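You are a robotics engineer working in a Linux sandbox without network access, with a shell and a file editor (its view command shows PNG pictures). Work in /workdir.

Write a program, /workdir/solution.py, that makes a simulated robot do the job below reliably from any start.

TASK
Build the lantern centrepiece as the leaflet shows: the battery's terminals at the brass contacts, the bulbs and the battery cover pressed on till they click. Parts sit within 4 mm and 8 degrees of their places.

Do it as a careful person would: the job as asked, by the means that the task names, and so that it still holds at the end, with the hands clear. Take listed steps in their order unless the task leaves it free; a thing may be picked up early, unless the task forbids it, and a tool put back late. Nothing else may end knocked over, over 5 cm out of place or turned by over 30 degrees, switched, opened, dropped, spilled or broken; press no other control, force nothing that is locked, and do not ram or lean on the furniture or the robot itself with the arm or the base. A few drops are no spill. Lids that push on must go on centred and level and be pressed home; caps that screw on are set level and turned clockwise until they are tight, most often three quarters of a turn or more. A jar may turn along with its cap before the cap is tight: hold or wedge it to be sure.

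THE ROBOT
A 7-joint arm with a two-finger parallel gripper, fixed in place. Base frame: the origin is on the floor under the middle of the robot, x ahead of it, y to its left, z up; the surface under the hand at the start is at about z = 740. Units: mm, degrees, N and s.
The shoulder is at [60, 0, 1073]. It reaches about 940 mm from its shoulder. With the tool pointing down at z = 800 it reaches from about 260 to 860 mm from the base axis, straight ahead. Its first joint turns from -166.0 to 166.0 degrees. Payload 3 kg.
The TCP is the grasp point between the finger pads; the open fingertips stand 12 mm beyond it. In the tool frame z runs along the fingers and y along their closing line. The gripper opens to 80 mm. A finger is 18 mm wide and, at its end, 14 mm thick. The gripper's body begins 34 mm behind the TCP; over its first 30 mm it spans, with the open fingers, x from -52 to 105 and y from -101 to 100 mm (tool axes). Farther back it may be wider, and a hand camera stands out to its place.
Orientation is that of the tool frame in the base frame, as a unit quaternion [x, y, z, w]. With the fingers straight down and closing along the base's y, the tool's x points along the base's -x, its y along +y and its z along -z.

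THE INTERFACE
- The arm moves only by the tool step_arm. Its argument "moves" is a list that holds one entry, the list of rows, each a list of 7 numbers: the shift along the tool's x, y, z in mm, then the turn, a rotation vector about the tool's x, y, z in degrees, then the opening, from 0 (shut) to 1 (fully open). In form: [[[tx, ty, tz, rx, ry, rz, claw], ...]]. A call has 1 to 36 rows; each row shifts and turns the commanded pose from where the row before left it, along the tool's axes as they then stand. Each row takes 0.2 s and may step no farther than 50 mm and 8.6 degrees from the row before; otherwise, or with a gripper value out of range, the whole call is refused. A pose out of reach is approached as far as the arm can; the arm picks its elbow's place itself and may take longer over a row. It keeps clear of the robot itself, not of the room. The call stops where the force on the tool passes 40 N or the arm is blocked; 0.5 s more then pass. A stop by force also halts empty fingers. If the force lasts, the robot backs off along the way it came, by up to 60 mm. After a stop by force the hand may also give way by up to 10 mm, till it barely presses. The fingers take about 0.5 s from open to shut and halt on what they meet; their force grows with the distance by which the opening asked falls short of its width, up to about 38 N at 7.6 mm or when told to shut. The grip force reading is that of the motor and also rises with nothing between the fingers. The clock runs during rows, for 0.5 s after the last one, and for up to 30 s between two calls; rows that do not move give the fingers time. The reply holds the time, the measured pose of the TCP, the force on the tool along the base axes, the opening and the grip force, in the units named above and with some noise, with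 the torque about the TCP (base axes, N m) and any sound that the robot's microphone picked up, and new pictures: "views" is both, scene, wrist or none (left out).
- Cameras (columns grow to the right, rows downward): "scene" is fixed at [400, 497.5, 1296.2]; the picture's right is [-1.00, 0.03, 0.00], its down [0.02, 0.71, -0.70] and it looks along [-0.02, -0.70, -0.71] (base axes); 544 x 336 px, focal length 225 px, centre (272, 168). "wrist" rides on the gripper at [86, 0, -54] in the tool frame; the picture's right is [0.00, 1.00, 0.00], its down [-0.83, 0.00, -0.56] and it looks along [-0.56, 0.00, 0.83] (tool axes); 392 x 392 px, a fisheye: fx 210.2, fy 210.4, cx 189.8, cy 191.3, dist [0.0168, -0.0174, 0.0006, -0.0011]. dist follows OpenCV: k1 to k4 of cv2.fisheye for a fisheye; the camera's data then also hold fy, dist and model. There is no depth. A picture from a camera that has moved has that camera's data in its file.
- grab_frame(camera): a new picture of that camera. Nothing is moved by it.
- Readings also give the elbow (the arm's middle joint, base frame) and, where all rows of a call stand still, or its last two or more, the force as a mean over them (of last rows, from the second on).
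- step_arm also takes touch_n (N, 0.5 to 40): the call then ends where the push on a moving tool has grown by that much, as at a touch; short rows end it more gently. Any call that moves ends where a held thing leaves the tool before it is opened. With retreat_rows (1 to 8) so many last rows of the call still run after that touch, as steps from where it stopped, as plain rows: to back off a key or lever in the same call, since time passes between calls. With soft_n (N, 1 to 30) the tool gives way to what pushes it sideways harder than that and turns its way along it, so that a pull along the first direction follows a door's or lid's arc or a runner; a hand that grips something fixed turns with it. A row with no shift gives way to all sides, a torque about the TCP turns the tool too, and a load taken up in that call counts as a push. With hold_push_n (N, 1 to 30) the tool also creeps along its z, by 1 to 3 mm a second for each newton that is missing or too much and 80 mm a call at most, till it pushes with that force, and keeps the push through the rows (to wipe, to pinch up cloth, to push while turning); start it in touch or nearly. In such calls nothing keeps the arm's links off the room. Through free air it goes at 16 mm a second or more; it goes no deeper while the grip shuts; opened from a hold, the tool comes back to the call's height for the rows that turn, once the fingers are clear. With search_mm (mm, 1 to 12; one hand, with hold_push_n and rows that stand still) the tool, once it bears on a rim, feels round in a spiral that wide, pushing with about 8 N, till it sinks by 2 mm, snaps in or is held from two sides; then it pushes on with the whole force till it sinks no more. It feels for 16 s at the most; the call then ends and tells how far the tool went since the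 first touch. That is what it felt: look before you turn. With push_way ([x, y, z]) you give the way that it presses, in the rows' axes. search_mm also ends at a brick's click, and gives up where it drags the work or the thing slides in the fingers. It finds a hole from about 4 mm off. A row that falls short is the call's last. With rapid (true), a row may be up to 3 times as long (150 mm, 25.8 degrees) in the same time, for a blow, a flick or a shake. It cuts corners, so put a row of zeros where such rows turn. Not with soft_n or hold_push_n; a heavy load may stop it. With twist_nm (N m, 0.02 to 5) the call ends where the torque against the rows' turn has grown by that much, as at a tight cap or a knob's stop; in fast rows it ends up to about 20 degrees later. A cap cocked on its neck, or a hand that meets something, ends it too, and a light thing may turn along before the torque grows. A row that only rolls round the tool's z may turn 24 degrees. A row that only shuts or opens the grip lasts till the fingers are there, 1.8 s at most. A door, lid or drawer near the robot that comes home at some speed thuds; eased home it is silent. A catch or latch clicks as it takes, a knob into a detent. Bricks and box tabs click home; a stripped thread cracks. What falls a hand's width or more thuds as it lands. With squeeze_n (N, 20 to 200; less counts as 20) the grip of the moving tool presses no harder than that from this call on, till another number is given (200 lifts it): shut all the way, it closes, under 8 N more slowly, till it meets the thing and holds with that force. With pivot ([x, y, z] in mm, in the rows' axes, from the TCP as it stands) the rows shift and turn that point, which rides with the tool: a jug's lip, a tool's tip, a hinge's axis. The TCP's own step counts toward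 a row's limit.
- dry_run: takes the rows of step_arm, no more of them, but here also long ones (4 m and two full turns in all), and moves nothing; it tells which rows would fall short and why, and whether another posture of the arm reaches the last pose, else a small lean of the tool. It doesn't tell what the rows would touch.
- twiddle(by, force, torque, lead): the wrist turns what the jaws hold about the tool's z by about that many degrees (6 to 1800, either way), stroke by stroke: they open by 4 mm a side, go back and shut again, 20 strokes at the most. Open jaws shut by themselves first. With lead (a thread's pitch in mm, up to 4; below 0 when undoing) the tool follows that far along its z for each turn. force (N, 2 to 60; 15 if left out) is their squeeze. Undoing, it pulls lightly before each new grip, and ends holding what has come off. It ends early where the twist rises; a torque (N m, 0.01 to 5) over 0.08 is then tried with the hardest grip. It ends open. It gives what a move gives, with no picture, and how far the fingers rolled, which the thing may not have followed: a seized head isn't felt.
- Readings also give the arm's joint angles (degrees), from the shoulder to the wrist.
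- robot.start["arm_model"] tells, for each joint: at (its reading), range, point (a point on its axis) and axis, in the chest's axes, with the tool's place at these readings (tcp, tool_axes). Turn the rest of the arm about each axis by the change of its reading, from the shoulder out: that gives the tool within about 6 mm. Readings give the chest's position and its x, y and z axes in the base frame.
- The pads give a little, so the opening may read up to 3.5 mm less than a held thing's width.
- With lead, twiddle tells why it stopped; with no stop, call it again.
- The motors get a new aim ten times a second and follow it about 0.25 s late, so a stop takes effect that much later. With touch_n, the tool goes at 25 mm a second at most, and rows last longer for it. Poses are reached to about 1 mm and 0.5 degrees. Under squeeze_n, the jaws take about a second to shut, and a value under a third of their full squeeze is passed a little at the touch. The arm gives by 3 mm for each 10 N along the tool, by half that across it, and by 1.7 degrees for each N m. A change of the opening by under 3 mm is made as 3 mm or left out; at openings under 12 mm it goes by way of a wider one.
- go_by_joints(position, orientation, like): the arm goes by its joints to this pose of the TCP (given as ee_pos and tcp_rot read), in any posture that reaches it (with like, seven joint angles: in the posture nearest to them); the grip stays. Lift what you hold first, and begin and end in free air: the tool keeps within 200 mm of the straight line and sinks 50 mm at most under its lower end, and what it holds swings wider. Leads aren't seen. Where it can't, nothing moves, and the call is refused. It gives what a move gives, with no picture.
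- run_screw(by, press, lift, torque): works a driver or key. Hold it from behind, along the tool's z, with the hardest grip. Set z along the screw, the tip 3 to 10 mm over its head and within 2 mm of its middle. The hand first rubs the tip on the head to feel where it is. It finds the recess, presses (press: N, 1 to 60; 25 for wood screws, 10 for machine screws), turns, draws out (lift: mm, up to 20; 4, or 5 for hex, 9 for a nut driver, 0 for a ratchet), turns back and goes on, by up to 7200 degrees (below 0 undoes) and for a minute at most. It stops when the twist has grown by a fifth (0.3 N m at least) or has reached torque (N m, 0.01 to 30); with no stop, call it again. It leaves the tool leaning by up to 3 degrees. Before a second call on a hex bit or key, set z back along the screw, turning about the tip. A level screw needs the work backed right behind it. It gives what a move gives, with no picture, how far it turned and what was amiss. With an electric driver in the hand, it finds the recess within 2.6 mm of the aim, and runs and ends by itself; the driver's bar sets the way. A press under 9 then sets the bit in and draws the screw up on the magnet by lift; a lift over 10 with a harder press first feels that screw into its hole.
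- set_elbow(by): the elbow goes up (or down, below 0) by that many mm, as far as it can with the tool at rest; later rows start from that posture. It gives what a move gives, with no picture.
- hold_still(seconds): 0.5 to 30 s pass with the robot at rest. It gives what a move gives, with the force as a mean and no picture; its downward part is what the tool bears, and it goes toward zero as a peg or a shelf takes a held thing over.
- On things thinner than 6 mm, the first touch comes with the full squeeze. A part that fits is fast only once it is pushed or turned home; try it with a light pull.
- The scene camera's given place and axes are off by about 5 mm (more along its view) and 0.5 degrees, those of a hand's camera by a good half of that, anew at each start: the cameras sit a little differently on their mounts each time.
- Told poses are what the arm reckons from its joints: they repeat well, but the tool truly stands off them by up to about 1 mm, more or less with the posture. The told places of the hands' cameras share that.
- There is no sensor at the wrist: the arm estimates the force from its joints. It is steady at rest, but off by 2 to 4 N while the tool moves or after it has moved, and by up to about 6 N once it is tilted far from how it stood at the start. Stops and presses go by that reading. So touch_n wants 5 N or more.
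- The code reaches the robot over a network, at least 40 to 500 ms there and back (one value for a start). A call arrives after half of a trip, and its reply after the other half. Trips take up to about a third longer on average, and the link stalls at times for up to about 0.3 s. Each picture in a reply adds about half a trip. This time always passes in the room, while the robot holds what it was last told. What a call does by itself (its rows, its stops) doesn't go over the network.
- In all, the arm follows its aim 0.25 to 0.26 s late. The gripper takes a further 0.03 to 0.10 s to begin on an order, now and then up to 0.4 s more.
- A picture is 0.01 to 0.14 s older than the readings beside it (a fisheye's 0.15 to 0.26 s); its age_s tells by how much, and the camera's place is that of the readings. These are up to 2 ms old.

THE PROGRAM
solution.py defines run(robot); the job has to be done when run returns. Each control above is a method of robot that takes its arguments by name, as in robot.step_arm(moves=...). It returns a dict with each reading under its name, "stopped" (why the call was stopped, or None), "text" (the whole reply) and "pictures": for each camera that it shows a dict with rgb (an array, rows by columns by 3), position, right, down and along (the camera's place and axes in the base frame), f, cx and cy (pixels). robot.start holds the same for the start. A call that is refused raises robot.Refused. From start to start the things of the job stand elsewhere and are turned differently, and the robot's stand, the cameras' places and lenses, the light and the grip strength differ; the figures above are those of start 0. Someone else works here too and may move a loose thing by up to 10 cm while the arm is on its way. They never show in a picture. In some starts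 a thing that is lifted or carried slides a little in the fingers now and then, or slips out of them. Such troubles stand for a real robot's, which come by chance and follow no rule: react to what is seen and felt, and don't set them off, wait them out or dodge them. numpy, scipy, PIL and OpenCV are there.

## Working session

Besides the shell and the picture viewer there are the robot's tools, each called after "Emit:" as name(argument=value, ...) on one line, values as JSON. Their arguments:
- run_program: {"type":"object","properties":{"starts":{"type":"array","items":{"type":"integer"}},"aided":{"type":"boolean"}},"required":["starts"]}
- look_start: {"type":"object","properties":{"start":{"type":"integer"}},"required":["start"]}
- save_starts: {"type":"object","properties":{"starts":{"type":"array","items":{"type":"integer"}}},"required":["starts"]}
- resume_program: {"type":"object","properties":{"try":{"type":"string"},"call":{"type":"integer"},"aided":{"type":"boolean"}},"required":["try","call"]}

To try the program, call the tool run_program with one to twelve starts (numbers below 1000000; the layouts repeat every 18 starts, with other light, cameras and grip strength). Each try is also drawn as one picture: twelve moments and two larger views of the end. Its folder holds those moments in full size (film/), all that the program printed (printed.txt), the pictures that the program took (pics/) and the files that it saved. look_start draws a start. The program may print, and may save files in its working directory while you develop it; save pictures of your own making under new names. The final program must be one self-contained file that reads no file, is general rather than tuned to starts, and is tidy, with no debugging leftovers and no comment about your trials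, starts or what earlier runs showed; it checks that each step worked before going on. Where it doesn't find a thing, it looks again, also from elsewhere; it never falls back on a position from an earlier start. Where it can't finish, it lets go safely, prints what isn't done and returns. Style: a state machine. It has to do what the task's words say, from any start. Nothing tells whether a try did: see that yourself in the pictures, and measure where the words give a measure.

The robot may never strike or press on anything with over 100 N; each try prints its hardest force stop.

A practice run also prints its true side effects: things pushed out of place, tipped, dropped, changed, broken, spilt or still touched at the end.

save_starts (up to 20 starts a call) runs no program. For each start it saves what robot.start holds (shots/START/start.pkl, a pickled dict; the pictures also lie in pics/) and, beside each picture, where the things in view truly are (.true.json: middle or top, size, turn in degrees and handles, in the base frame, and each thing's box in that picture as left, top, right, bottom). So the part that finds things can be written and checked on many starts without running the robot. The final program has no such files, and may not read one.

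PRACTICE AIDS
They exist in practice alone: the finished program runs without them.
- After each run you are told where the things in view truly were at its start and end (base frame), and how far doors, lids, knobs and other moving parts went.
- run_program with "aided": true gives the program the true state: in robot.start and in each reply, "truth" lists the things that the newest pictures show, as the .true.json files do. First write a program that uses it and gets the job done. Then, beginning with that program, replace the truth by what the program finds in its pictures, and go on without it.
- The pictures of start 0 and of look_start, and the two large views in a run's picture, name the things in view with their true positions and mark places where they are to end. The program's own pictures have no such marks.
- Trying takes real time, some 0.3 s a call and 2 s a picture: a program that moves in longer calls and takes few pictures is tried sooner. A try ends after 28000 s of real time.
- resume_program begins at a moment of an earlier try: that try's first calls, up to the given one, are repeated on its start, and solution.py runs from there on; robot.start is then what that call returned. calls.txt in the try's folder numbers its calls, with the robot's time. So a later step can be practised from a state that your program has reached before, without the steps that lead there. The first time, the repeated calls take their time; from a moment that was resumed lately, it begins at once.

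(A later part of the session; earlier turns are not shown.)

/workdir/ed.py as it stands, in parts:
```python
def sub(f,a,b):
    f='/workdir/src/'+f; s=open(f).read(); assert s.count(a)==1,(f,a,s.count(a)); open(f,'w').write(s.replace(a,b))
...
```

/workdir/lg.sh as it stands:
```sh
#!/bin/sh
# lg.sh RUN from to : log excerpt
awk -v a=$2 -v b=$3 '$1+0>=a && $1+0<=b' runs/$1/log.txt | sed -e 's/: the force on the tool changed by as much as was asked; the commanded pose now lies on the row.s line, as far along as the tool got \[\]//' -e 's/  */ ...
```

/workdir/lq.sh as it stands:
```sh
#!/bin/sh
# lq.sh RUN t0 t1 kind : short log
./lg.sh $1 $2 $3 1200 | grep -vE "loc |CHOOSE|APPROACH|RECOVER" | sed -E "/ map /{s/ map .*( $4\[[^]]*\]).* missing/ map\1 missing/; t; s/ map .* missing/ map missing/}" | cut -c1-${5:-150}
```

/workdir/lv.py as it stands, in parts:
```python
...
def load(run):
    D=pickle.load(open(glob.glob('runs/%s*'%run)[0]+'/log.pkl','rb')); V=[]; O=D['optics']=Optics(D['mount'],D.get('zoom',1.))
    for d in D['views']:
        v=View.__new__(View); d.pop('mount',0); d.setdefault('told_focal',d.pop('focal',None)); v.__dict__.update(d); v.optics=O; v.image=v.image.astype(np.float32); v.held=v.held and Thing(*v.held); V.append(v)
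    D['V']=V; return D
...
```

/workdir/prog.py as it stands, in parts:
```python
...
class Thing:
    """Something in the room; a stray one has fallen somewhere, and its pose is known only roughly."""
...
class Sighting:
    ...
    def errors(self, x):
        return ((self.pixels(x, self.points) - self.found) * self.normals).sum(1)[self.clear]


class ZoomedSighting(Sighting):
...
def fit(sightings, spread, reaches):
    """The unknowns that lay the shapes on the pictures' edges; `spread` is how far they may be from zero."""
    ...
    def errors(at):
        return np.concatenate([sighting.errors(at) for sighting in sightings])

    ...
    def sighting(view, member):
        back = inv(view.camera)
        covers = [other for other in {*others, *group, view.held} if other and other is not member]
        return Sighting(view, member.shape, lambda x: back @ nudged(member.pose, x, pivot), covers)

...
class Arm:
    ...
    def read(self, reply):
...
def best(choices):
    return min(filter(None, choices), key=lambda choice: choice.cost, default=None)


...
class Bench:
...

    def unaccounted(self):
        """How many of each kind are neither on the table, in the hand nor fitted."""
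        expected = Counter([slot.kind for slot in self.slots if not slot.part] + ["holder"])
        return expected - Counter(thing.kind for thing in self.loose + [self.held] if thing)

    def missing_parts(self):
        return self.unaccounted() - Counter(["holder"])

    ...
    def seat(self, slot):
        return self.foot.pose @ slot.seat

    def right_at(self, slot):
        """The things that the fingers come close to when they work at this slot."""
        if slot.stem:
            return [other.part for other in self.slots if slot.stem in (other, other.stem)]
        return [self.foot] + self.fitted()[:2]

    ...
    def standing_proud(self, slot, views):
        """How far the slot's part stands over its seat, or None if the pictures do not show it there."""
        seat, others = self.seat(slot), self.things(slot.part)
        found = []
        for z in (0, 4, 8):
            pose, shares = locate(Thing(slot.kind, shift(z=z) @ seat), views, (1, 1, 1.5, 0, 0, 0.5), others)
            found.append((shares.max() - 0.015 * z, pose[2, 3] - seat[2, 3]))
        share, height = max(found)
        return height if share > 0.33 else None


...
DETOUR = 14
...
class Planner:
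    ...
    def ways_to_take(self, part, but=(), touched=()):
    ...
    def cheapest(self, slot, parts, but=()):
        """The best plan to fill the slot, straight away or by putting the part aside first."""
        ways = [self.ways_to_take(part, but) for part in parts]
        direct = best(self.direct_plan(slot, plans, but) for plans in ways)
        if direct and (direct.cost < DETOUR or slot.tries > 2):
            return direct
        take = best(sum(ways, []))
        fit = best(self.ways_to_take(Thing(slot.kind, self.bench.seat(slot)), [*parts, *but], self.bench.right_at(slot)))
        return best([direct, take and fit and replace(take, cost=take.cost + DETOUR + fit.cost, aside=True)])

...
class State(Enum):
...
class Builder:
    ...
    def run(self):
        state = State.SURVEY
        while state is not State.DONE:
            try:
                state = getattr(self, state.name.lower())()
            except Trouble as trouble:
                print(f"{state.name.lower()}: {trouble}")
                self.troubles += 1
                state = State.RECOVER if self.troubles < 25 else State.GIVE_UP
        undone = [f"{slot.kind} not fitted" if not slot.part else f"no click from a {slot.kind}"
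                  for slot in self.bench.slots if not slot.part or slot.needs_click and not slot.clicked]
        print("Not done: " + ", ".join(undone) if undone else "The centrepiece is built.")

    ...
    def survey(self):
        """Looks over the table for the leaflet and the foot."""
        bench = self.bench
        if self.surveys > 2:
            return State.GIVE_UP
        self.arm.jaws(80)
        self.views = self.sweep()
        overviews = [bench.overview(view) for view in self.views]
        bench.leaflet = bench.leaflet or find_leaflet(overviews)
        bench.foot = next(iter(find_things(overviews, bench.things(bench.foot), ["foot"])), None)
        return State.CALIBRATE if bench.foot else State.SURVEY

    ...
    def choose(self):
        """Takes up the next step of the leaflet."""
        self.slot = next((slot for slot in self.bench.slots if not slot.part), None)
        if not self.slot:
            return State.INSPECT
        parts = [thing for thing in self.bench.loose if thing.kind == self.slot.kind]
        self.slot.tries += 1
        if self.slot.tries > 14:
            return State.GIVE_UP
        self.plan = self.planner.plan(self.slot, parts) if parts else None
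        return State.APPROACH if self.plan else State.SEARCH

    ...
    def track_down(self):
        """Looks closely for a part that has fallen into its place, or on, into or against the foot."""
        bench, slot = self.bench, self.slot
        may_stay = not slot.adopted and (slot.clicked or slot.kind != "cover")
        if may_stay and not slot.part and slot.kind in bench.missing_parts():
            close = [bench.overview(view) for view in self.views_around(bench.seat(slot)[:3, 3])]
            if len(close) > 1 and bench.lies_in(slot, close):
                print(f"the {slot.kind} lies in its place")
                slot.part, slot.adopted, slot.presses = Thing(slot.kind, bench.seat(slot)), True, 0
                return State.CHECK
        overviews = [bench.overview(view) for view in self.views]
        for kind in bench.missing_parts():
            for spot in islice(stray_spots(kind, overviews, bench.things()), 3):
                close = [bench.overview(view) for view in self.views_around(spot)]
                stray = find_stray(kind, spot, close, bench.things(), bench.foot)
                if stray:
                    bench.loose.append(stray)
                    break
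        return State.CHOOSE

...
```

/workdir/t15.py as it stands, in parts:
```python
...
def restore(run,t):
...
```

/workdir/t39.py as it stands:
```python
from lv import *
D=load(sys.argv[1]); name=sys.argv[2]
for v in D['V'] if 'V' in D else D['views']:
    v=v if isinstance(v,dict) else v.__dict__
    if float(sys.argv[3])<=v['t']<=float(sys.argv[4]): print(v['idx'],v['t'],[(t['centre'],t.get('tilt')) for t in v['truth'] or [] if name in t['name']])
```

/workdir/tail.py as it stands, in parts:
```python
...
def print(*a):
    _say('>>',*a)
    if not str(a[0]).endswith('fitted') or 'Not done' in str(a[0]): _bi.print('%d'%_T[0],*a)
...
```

Emit:
run_program(starts=[101,103,104,105,106], aided=true)

```text
start 101: the program ran to its end; ended at 691 s after 526 calls; force stops 0; side effects: none; picture: runs/026_start101/film.png
truly, at the start (base frame, mm): oak centrepiece foot middle [517.0, 85.0, 754.0], turned -95.0 degrees; short stem middle [520.0, 457.0, 769.0], turned -120.0 degrees; small white lantern middle [706.0, -314.0, 763.0], turned 63.0 degrees; medium stem middle [664.0, 534.0, 781.0], turned -33.0 degrees; small yellow lantern middle [573.0, -144.0, 763.0], turned 47.0 degrees; long stem middle [458.0, 526.0, 794.0], turned -16.0 degrees; small red lantern middle [722.0, -184.0, 763.0], turned -117.0 degrees; medium stem middle [791.0, 293.0, 781.0], turned -59.0 degrees; small yellow lantern middle [829.0, -177.0, 763.0], turned 132.0 degrees; short stem middle [741.0, 564.0, 769.0], turned 78.0 degrees; small white lantern middle [571.0, -251.0, 763.0], turned 101.0 degrees; block battery middle [697.0, 87.0, 748.0], turned -21.0 degrees; lantern bulb middle [563.0, 310.0, 748.0], turned -175.0 degrees; lantern bulb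 middle [492.0, 307.0, 748.0], turned 2.0 degrees; lantern bulb middle [576.0, 471.0, 748.0], turned -28.0 degrees; lantern bulb middle [612.0, 336.0, 748.0], turned -25.0 degrees
truly, at the end (base frame, mm): oak centrepiece foot middle [517.0, 86.0, 754.0], turned -95.0 degrees; short stem middle [520.0, 457.0, 769.0], turned -120.0 degrees; small white lantern middle [706.0, -314.0, 763.0], turned 63.0 degrees; medium stem middle [664.0, 534.0, 781.0], turned -33.0 degrees; small yellow lantern middle [573.0, -144.0, 763.0], turned 47.0 degrees; long stem middle [458.0, 526.0, 794.0], turned -16.0 degrees; medium stem middle [791.0, 293.0, 781.0], turned -59.0 degrees; short stem middle [741.0, 564.0, 769.0], turned 78.0 degrees; small white lantern middle [571.0, -251.0, 763.0], turned 101.0 degrees; lantern bulb middle [563.0, 310.0, 748.0], turned -175.0 degrees; lantern bulb middle [492.0, 307.0, 748.0], turned 2.0 degrees; lantern bulb middle [576.0, 471.0, 748.0], turned -28.0 degrees; lantern bulb middle [612.0, 336.0, 748.0], turned -25.0 degrees; lantern bulb middle [605.0, 389.0, 748.0], turned -103.0 degrees; battery cover middle [495.0, 88.0, 776.0], turned -95.0 degrees; stem holder middle [720.0, 360.0, 750.0], turned -90.0 degrees
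119 TEST DROP battery [697 87 869]
121 grasp: the battery is no longer between the fingers
157 TEST DROP battery [605 89 860]
159 carry: the battery is no longer between the fingers
270 cover put aside
304 battery put aside
348 battery put aside
376 TEST DROP battery [686 66 869]
379 grasp: the battery is no longer between the fingers
431 battery put aside
491 TEST DROP cover [714 -22 872]
494 grasp: the cover is no longer between the fingers
527 TEST DROP cover [720 -17 873]
530 grasp: the cover is no longer between the fingers
557 the cover is not where it was seen
604 cover put aside
631 TEST DROP cover [738 5 872]
633 grasp: the cover is no longer between the fingers
690 The centrepiece is built.

start 103: the program ran to its end; ended at 726 s after 490 calls; force stops 0; side effects: none; picture: runs/026_start103/film.png
truly, at the start (base frame, mm): oak centrepiece foot middle [480.0, 195.0, 754.0], turned 105.0 degrees; short stem middle [650.0, 508.0, 769.0], turned -179.0 degrees; small white lantern middle [697.0, -171.0, 763.0], turned 172.0 degrees; medium stem middle [643.0, 101.0, 781.0], turned -13.0 degrees; small yellow lantern middle [574.0, -59.0, 763.0], turned -63.0 degrees; long stem middle [576.0, 433.0, 794.0], turned 40.0 degrees; small red lantern middle [728.0, -15.0, 763.0], turned 26.0 degrees; medium stem middle [702.0, 339.0, 781.0], turned 53.0 degrees; small yellow lantern middle [864.0, -110.0, 763.0], turned 20.0 degrees; short stem middle [707.0, 601.0, 769.0], turned 128.0 degrees; small white lantern middle [576.0, -140.0, 763.0], turned -173.0 degrees; block battery middle [757.0, 64.0, 748.0], turned -126.0 degrees; lantern bulb middle [699.0, 448.0, 748.0], turned -14.0 degrees; lantern bulb middle [515.0, 493.0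, 748.0], turned 6.0 degrees; lantern bulb middle [623.0, 607.0, 748.0], turned -99.0 degrees; lantern bulb middle [668.0, 396.0, 748.0], turned 55.0 degrees
truly, at the end (base frame, mm): oak centrepiece foot middle [480.0, 195.0, 754.0], turned 105.0 degrees; small white lantern middle [697.0, -171.0, 763.0], turned 172.0 degrees; medium stem middle [643.0, 101.0, 781.0], turned -13.0 degrees; small yellow lantern middle [574.0, -59.0, 763.0], turned -63.0 degrees; long stem middle [576.0, 433.0, 794.0], turned 40.0 degrees; small red lantern middle [728.0, -15.0, 763.0], turned 26.0 degrees; medium stem middle [702.0, 339.0, 781.0], turned 53.0 degrees; small yellow lantern middle [864.0, -110.0, 763.0], turned 20.0 degrees; small white lantern middle [576.0, -140.0, 763.0], turned -173.0 degrees; lantern bulb middle [668.0, 396.0, 748.0], turned 55.0 degrees; battery cover middle [501.0, 201.0, 776.0], turned 105.0 degrees; stem holder middle [770.0, 510.0, 750.0], turned -90.0 degrees; leaflet middle [938.0, 168.0, 873.0], turned -93.0 degrees
146 battery put aside
182 TEST DROP battery [501 201 847]
185 carry: the battery is no longer between the fingers
299 the battery is not where it was seen
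316 the battery is not where it was seen
364 battery put aside
399 TEST DROP battery [591 254 870]
403 grasp: the battery is no longer between the fingers
456 battery put aside
505 battery put aside
540 TEST DROP battery [586 254 870]
544 grasp: the battery is no longer between the fingers
621 TEST DROP cover [708 184 872]
624 grasp: the cover is no longer between the fingers
658 TEST DROP cover [680 189 873]
661 grasp: the cover is no longer between the fingers
725 The centrepiece is built.

start 104: the program ran to its end; ended at 684 s after 472 calls; force stops 0; side effects: none; picture: runs/026_start104/film.png
truly, at the start (base frame, mm): oak centrepiece foot middle [401.0, -226.0, 754.0], turned 14.0 degrees; short stem middle [770.0, -131.0, 769.0], turned -132.0 degrees; small white lantern middle [436.0, -614.0, 763.0], turned -136.0 degrees; medium stem middle [727.0, -312.0, 781.0], turned 63.0 degrees; small yellow lantern middle [241.0, -439.0, 763.0], turned -102.0 degrees; long stem middle [503.0, 17.0, 794.0], turned 106.0 degrees; small red lantern middle [371.0, -539.0, 763.0], turned -143.0 degrees; medium stem middle [731.0, -165.0, 781.0], turned 128.0 degrees; small yellow lantern middle [328.0, -639.0, 763.0], turned 31.0 degrees; short stem middle [833.0, -338.0, 769.0], turned 121.0 degrees; small white lantern middle [125.0, -488.0, 763.0], turned -29.0 degrees; block battery middle [457.0, -525.0, 748.0], turned 175.0 degrees; lantern bulb middle [654.0, -137.0, 748.0], turned -108.0 degrees; lantern bulb middle [620.0, -75.0, 748.0], turned -165.0 degrees; lantern bulb middle [856.0, -56.0, 748.0], turned 11.0 degrees; lantern bulb middle [678.0, -85.0, 748.0], turned 120.0 degrees
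truly, at the end (base frame, mm): oak centrepiece foot middle [401.0, -226.0, 754.0], turned 14.0 degrees; short stem middle [770.0, -131.0, 769.0], turned -132.0 degrees; small white lantern middle [436.0, -614.0, 763.0], turned -136.0 degrees; medium stem middle [727.0, -312.0, 781.0], turned 63.0 degrees; small yellow lantern middle [241.0, -439.0, 763.0], turned -102.0 degrees; long stem middle [503.0, 17.0, 794.0], turned 106.0 degrees; small red lantern middle [371.0, -539.0, 763.0], turned -143.0 degrees; medium stem middle [731.0, -165.0, 781.0], turned 128.0 degrees; small yellow lantern middle [328.0, -639.0, 763.0], turned 31.0 degrees; short stem middle [833.0, -338.0, 769.0], turned 121.0 degrees; small white lantern middle [125.0, -488.0, 763.0], turned -29.0 degrees; lantern bulb middle [654.0, -137.0, 748.0], turned -108.0 degrees; lantern bulb middle [620.0, -75.0, 748.0], turned -165.0 degrees; lantern bulb middle [856.0, -56.0, 748.0], turned 11.0 degrees; lantern bulb middle [678.0, -85.0, 748.0], turned 120.0 degrees; lantern bulb middle [725.0, -60.0, 748.0], turned 106.0 degrees
131 TEST DROP battery [458 -525 872]
134 grasp: the battery is no longer between the fingers
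171 TEST DROP battery [471 -364 860]
174 carry: the battery is no longer between the fingers
232 battery put aside
280 battery put aside
310 TEST DROP battery [423 -426 872]
313 grasp: the battery is no longer between the fingers
371 battery put aside
417 battery put aside
473 the cover is not where it was seen
505 TEST DROP cover [496 -370 872]
508 grasp: the cover is no longer between the fingers
542 TEST DROP cover [491 -356 873]
545 grasp: the cover is no longer between the fingers
578 TEST DROP cover [471 -326 872]
581 grasp: the cover is no longer between the fingers
601 the cover is not where it was seen
624 grasp: the hand was stopped: stopped in row 7: the force on the tool changed by as much as was asked; the commanded pose now lies on the row's line, as far along as the tool got
684 The centrepiece is built.

start 105: the program ran to its end; ended at 1396 s after 902 calls; force stops 0; side effects: none; picture: runs/026_start105/film.png
truly, at the start (base frame, mm): oak centrepiece foot middle [495.0, 81.0, 754.0], turned -172.0 degrees; short stem middle [692.0, 421.0, 769.0], turned -7.0 degrees; small white lantern middle [780.0, -293.0, 763.0], turned 144.0 degrees; medium stem middle [437.0, 344.0, 781.0], turned -2.0 degrees; small yellow lantern middle [505.0, -157.0, 763.0], turned -1.0 degrees; long stem middle [852.0, 418.0, 794.0], turned 100.0 degrees; small red lantern middle [720.0, -3.0, 763.0], turned -174.0 degrees; medium stem middle [841.0, 234.0, 781.0], turned -179.0 degrees; small yellow lantern middle [828.0, -159.0, 763.0], turned 27.0 degrees; short stem middle [506.0, 236.0, 769.0], turned -164.0 degrees; small white lantern middle [627.0, -154.0, 763.0], turned 71.0 degrees; block battery middle [825.0, 33.0, 748.0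], turned -13.0 degrees; lantern bulb middle [558.0, 305.0, 748.0], turned -152.0 degrees; lantern bulb middle [460.0, 294.0, 748.0], turned -134.0 degrees; lantern bulb middle [614.0, 573.0, 748.0], turned 20.0 degrees; lantern bulb middle [597.0, 401.0, 748.0], turned 174.0 degrees
truly, at the end (base frame, mm): oak centrepiece foot middle [495.0, 81.0, 754.0], turned -172.0 degrees; short stem middle [692.0, 421.0, 769.0], turned -7.0 degrees; small white lantern middle [780.0, -293.0, 763.0], turned 144.0 degrees; medium stem middle [735.0, -71.0, 781.0], turned -57.0 degrees; long stem middle [852.0, 418.0, 794.0], turned 100.0 degrees; small red lantern middle [562.0, -53.0, 763.0], turned -116.0 degrees; medium stem middle [462.0, 418.0, 781.0], turned -143.0 degrees; small yellow lantern middle [828.0, -159.0, 763.0], turned 27.0 degrees; short stem middle [506.0, 236.0, 769.0], turned -164.0 degrees; lantern bulb middle [558.0, 305.0, 748.0], turned -152.0 degrees; lantern bulb middle [460.0, 294.0, 748.0], turned -134.0 degrees; lantern bulb middle [614.0, 573.0, 748.0], turned 20.0 degrees; lantern bulb middle [597.0, 401.0, 748.0], turned 174.0 degrees; lantern bulb middle [670.0, 485.0, 748.0], turned -114.0 degrees; battery cover middle [492.0, 104.0, 776.0], turned 8.0 degrees; stem holder middle [770.0, 410.0, 750.0], turned -90.0 degrees
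145 TEST DROP battery [826 33 869]
148 grasp: the battery is no longer between the fingers
204 red lantern put aside
242 battery put aside
300 medium stem put aside
341 battery put aside
364 the battery is not where it was seen
402 TEST DROP battery [492 103 847]
406 carry: the battery is no longer between the fingers
659 the battery is not where it was seen
816 battery put aside
871 battery put aside
914 TEST DROP battery [491 104 847]
917 carry: the battery is no longer between the fingers
1074 battery put aside
1147 TEST DROP cover [729 232 873]
1150 grasp: the cover is no longer between the fingers
1210 medium stem put aside
1256 cover put aside
1287 TEST DROP cover [372 245 875]
1290 grasp: the cover is no longer between the fingers
1326 TEST DROP cover [398 220 872]
1330 grasp: the cover is no longer between the fingers
1395 The centrepiece is built.

start 106: the program ran to its end; ended at 400 s after 329 calls; force stops 0; side effects: none; picture: runs/026_start106/film.png
truly, at the start (base frame, mm): oak centrepiece foot middle [502.0, 199.0, 754.0], turned -74.0 degrees; short stem middle [708.0, 345.0, 769.0], turned -167.0 degrees; small white lantern middle [787.0, -204.0, 763.0], turned -79.0 degrees; medium stem middle [478.0, 509.0, 781.0], turned 43.0 degrees; small yellow lantern middle [403.0, -48.0, 763.0], turned 90.0 degrees; long stem middle [646.0, 414.0, 794.0], turned -66.0 degrees; small red lantern middle [661.0, -6.0, 763.0], turned -69.0 degrees; medium stem middle [821.0, 415.0, 781.0], turned -150.0 degrees; small yellow lantern middle [813.0, -55.0, 763.0], turned -41.0 degrees; short stem middle [682.0, 616.0, 769.0], turned 162.0 degrees; small white lantern middle [533.0, -117.0, 763.0], turned -5.0 degrees; block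 battery middle [736.0, 80.0, 748.0], turned -98.0 degrees; lantern bulb middle [643.0, 336.0, 748.0], turned 38.0 degrees; lantern bulb middle [512.0, 436.0, 748.0], turned 21.0 degrees; lantern bulb middle [607.0, 569.0, 748.0], turned 75.0 degrees; lantern bulb middle [769.0, 354.0, 748.0], turned -166.0 degrees
truly, at the end (base frame, mm): oak centrepiece foot middle [502.0, 199.0, 754.0], turned -74.0 degrees; short stem middle [708.0, 345.0, 769.0], turned -167.0 degrees; small white lantern middle [787.0, -204.0, 763.0], turned -79.0 degrees; medium stem middle [478.0, 509.0, 781.0], turned 43.0 degrees; small yellow lantern middle [403.0, -48.0, 763.0], turned 90.0 degrees; long stem middle [646.0, 414.0, 794.0], turned -66.0 degrees; small red lantern middle [661.0, -6.0, 763.0], turned -69.0 degrees; medium stem middle [821.0, 415.0, 781.0], turned -150.0 degrees; small yellow lantern middle [813.0, -55.0, 763.0], turned -41.0 degrees; short stem middle [682.0, 616.0, 769.0], turned 162.0 degrees; small white lantern middle [533.0, -117.0, 763.0], turned -5.0 degrees; lantern bulb middle [643.0, 336.0, 748.0], turned 38.0 degrees; lantern bulb middle [512.0, 436.0, 748.0], turned 21.0 degrees; lantern bulb middle [607.0, 569.0, 748.0], turned 75.0 degrees; lantern bulb middle [769.0, 354.0, 748.0], turned -166.0 degrees; lantern bulb middle [625.0, 487.0, 748.0], turned -33.0 degrees
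111 TEST DROP battery [736 80 869]
114 grasp: the battery is no longer between the fingers
144 TEST DROP battery [721 87 870]
146 grasp: the battery is no longer between the fingers
177 TEST DROP battery [713 76 872]
179 grasp: the battery is no longer between the fingers
223 battery put aside
282 TEST DROP cover [740 210 872]
286 grasp: the cover is no longer between the fingers
317 TEST DROP cover [600 208 852]
320 carry: the cover is no longer between the fingers
348 TEST DROP cover [629 208 872]
350 grasp: the cover is no longer between the fingers
400 The centrepiece is built.
```

```bash
cd /workdir && export OMP_NUM_THREADS=1 OPENBLAS_NUM_THREADS=1; cp -r src src_v4; cat t41.py; cat > t47.py <<'E'
import pickle,glob,sys
for f in sorted(sum((glob.glob('runs/%s*/log.pkl'%p) for p in sys.argv[1:]),[])):
    V=pickle.load(open(f,'rb'))['views']; last={}
    for v in V:
        for t in v['truth'] or []:
            for k in ('block battery','foot','cover'):
                if k in t['name']: last[k]=(t['centre'],t['yaw'],t['tilt'])
    print(f[5:-8],last)
E
python t47.py 026 024
```

```text
"""checks aided runs against the logged truth"""
from dev import *
for run in sorted(sum([glob.glob('runs/%s*'%p) for p in sys.argv[1:]],[])):
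    D=pickle.load(open(run+'/log.pkl','rb')); V=[v for v in D['views'] if v['truth']]
    if not V: print(run,'no truth'); continue
    foot=[t for v in V for t in v['truth'] if 'foot' in t['name']][-1]; F=shift(*foot['centre'][:2],740)@turn(z=foot['yaw'])
    last={}
    for v in V:
        for t in v['truth']:
            p=apply(inv(F),t['centre']); n=t['name']
            for k,h in enumerate(HOLES):
                if norm(p[:2]-h)<12 and p[2]>30 and ('stem' in n or 'lantern' in n):
                    kind='bulb' if 'bulb' in n else 'stem' if 'stem' in n else 'lantern'
                    last[kind,k]=(n,p,t)
            if 'battery' in n: last['cover' if 'cover' in n else 'battery']=(n,p,t)
    bad=[]; worst=[0,0]
    for k,h in enumerate(HOLES):
        s=[0,1,2,1,0][k]
        for kind,z,name in(('stem',[37,49,62][s],['short','medium','long'][s]),('bulb',73+25*s,'bulb'),('lantern',81+25*s,['white','yellow','red'][s])):
            if (kind,k) not in last: bad.append((kind,k,'unseen')); continue
            n,p,t=last[kind,k]; e=norm(p-(*h,z)); worst=[max(worst[0],e),max(worst[1],t['tilt'])]
            if name not in n or e>3.2 or t['tilt']>5: bad.append((n,k,p.round(1).tolist(),t['tilt']))
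    o=[]
    for kind in('battery','cover'):
        n,p,t=last.get(kind,(0,np.zeros(3),dict(yaw=0,tilt=-1))); o.append('%s %s yaw %d tilt %d'%(kind[:3],p.round().astype(int),(t['yaw']-foot['yaw']+180)%360-180,t['tilt']))
    print(run[5:],*o,'worst %.1f mm %d deg'%tuple(worst),bad or 'OK')
024_start100 {'foot': ([613.0, 98.0, 754.0], -91.0, 0), 'block battery': ([590.0, 98.0, 756.0], -92.0, 0), 'cover': ([591.0, 98.0, 776.0], -91.0, 0)}
024_start101 {'foot': ([517.0, 85.0, 754.0], -95.0, 0), 'block battery': ([603.0, 91.0, 748.0], -58.0, 0)}
024_start95 {'foot': ([541.0, 136.0, 754.0], -87.0, 0), 'block battery': ([519.0, 134.0, 756.0], -88.0, 0), 'cover': ([519.0, 135.0, 776.0], -86.0, 0)}
024_start97 {'foot': ([571.0, 73.0, 754.0], 99.0, 0), 'block battery': ([593.0, 76.0, 756.0], 99.0, 0), 'cover': ([593.0, 76.0, 776.0], 99.0, 0)}
024_start98 {'foot': ([531.0, 134.0, 754.0], 3.0, 0), 'block battery': ([533.0, 112.0, 756.0], 3.0, 0), 'cover': ([533.0, 111.0, 776.0], -177.0, 0)}
024_start99 {'foot': ([467.0, 41.0, 754.0], -115.0, 0), 'block battery': ([447.0, 51.0, 756.0], -117.0, 0), 'cover': ([447.0, 51.0, 776.0], 65.0, 0)}
026_start101 {'foot': ([517.0, 86.0, 754.0], -95.0, 0), 'block battery': ([495.0, 89.0, 756.0], -95.0, 0)}
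026_start103 {'foot': ([480.0, 195.0, 754.0], 105.0, 0), 'block battery': ([501.0, 201.0, 756.0], 106.0, 0), 'cover': ([501.0, 201.0, 776.0], 105.0, 0)}
026_start104 {'foot': ([401.0, -226.0, 754.0], 14.0, 0), 'block battery': ([406.0, -248.0, 756.0], 15.0, 0)}
026_start105 {'foot': ([495.0, 81.0, 754.0], -172.0, 0), 'block battery': ([491.0, 104.0, 756.0], -172.0, 0)}
026_start106 {'foot': ([502.0, 199.0, 754.0], -74.0, 0), 'block battery': ([479.0, 193.0, 756.0], -73.0, 0), 'cover': ([616.0, 184.0, 862.0], 48.0, 0)}
```

```bash
cd /workdir && ./lq.sh 026_start105 406 820 battery 200 | grep -vE "GRASP|PUT_ASIDE|hold"; python t39.py 026_start105 'block battery' 406 820 | awk '{k=$3 $4 $5 $6} k!=p {print} {p=k}' | grep -v '\[\]' | cut -c1-80 | awk '{k=$3 $4 $5 $6} k!=p {print} {p=k}'; ./lq.sh 026_start104 581 684 cover 140 | grep -vE "GRASP|PUT_ASIDE"
```

```text
 406.1 >> carry: the battery is no longer between the fingers
 409.4 SEARCH call 189 battery
 485.0 map missing {'battery': 1}
 485.0 cpu 5
 485.0 TRACK_DOWN call 230 battery
 515.4 stray battery [495 102 779] [77, 78, 79] None truth [([495.0, 81.0, 754.0], 0), ([492.0, 102.0, 769.0], 90)]
 532.1 stray battery [477 75 823] [80, 81, 82] None truth []
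 547.4 stray battery [430 86 859] [83, 84, 85] None truth []
 547.4 map missing {'battery': 1}
 547.4 cpu 10
 547.4 SEARCH call 258 battery
 618.1 map missing {'battery': 1}
 618.1 cpu 5
 618.1 TRACK_DOWN call 294 battery
 647.7 stray battery [496 102 778] [105, 106, 107] ('[495.3 100.6 783.3]', 'tilt 102', 'score 0.27') truth [([495.0, 81.0, 754.0], 0), ([492.0, 102.0, 769.0], 90)]
 647.7 map battery[495 101 783] missing {}
 647.7 cpu 4
 647.7 plan battery [495 101 783] cost 35 tilt -28 aside
 659.6 >> the battery is not where it was seen
 659.6 SEARCH call 311 battery
 738.9 map missing {'battery': 1}
 738.9 cpu 8
 738.9 TRACK_DOWN call 353 battery
 771.7 stray battery [495 102 778] [131, 132, 133] ('[497.7 102.1 775.0]', 'tilt 107', 'score 0.26') truth [([495.0, 81.0, 754.0], 0), ([492.0, 102.0, 769.0], 90)]
 771.7 map battery[498 102 775] missing {}
 771.7 cpu 5
 771.7 plan battery [498 102 775] cost 71 tilt -0 aside
 811.7 ! stopped in row 22 [516.9 357.9 773.3] F [-0.4 -0.1 2.6] gap 16.2
 816.2 >> battery put aside
 816.2 SEARCH call 384 battery
55 412.5 [([492.0, 102.0, 769.0], 90)]
136 797.2 [([492.0, 98.0, 880.0], 90)]
137 804.3 [([520.0, 361.0, 848.0], 89)]
138 819.3 [([518.0, 359.0, 753.0], 90)]
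 581.6 >> grasp: the cover is no longer between the fingers
 584.5 SEARCH call 307 cover
 595.2 map cover[462 -302 752] missing {}
 595.2 plan cover [462 -302 752] cost 1 tilt 0 
 601.4 >> the cover is not where it was seen
 601.4 SEARCH call 317 cover
 611.1 map cover[462 -303 752] missing {}
 611.1 plan cover [462 -303 752] cost 1 tilt -0 
 624.3 ! stopped in row 7 [463.9 -302.5 772.1] F [0.4 0.5 -0.9] gap 32.0
 624.3 >> grasp: the hand was stopped: stopped in row 7: the force on the tool changed by as much as was asked; the commanded pose now lies 
 628.3 SEARCH call 330 cover
 640.1 map cover[463 -303 752] missing {}
 640.1 plan cover [463 -303 752] cost 11 tilt 30 
 659.5 hold cover [101] [0.06 -0.08 0.69 0.07 0.17 -0.05] sup 0.64 gap 30.9
 659.5 CARRY call 348 cover
 662.6 hold cover [102] [-0.03 -0.08 0.65 0.07 0.19 -0.05] sup 0.59 gap 31.3
 662.6 INSERT call 350 cover
 665.7 hold cover [103] [0.10 -0.07 0.71 0.07 0.18 -0.06] sup 0.62 gap 31.3
 670.8 ! stopped in row 5 [406.7 -248.9 790.8] F [-0.1 0.3 1.1] gap 30.9
 677.5 ! None ['heard: snap'] [406.6 -248.5 789.5] F [-4.5 4.2 18.3] gap 30.9
 681.4 CHECK call 365 cover
```

```bash
cd /workdir && cat > e1.py <<'E'
from ed import *
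sub('f_map.py','''    def unaccounted(self):''','''    def next_slot(self):
        return next((slot for slot in self.slots if not slot.part), None)

    def unaccounted(self):''')
sub('f_map.py','''            found.append((shares.max() - 0.015 * z,''','''            found.append((shares.max(initial=0) - 0.015 * z,''')
sub('b_view.py','''        return np.concatenate([sighting.errors(at) for sighting in sightings])''','''        return np.concatenate([[]] + [sighting.errors(at) for sighting in sightings])''')
sub('g_job.py','''        self.slot = next((slot for slot in self.bench.slots if not slot.part), None)
        if not self.slot:
            return State.INSPECT
''','''        if not self.bench.next_slot():
            return State.INSPECT
        self.slot = self.bench.next_slot()
''')
sub('g_job.py','''        bench, slot = self.bench, self.slot
        may_stay = not slot.adopted and (slot.clicked or slot.kind != "cover")
        if may_stay and not slot.part and slot.kind in bench.missing_parts():
''','''        bench = self.bench
        slot = self.slot = bench.next_slot()
        may_stay = not slot.adopted and (slot.clicked or slot.kind != "cover")
        if may_stay and slot.kind in bench.missing_parts():
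''')
sub('g_job.py','''            except Trouble as trouble:
                print(f"{state.name.lower()}: {trouble}")''','''            except (Trouble, self.arm.robot.Refused) as trouble:
                print(f"{state.name.lower()}: {trouble}")''')
sub('f_map.py','''        fit = best(self.ways_to_take(Thing(slot.kind, self.bench.seat(slot)), [*parts, *but], self.bench.right_at(slot)))
        return best([direct, take and fit and replace(take, cost=take.cost + DETOUR + fit.cost, aside=True)])''','''        seated = Thing(slot.kind, self.bench.seat(slot))
        place = best(self.ways_to_take(seated, [*parts, *but], self.bench.right_at(slot)))
        return best([direct, take and place and replace(take, cost=take.cost + DETOUR + place.cost, aside=True)])''')
E
python e1.py && ./build.sh tail.py && cat > lint.py <<'E'
import ast,re,collections
s=open('prog.py').read(); T=ast.parse(s)
names=collections.Counter(re.findall(r'[A-Za-z_]\w*',s))
for n in ast.walk(T):
    if isinstance(n,(ast.FunctionDef,ast.ClassDef)) and names[n.name]<2 and names[n.name.upper()]<2: print('unused',n.name)
    if isinstance(n,(ast.Import,ast.ImportFrom)):
        for a in n.names:
            if names[a.asname or a.name]<2: print('unused import',a.name)
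    if isinstance(n,ast.FunctionDef):
        ld={x.id for x in ast.walk(n) if isinstance(x,ast.Name) and isinstance(x.ctx,ast.Load)}
        st={x.id for x in ast.walk(n) if isinstance(x,ast.Name) and isinstance(x.ctx,ast.Store)}|{a.arg for a in n.args.args}
        if st-ld-{'_','self'}: print(n.name,'unused',st-ld)
for n in T.body:
    if isinstance(n,ast.Assign):
        for t in n.targets:
            if isinstance(t,ast.Name) and names[t.id]<2: print('unused const',t.id)
for a in {x.attr for x in ast.walk(T) if isinstance(x,ast.Attribute) and isinstance(x.ctx,ast.Store)}:
    if not any(isinstance(x,ast.Attribute) and x.attr==a and isinstance(x.ctx,ast.Load) for x in ast.walk(T)): print('attr never read',a)
for i,l in enumerate(s.splitlines(),1):
    if len(l)>120: print('long',i,len(l))
print(len(s.splitlines()),'lines')
E
python lint.py; export OMP_NUM_THREADS=1; python - <<'E'
from t15 import *
b,D=restore('026_start104',660); B=b.bench
print(B.standing_proud(B.slots[1],[]))
E
```

```text
2023 lines
None
```

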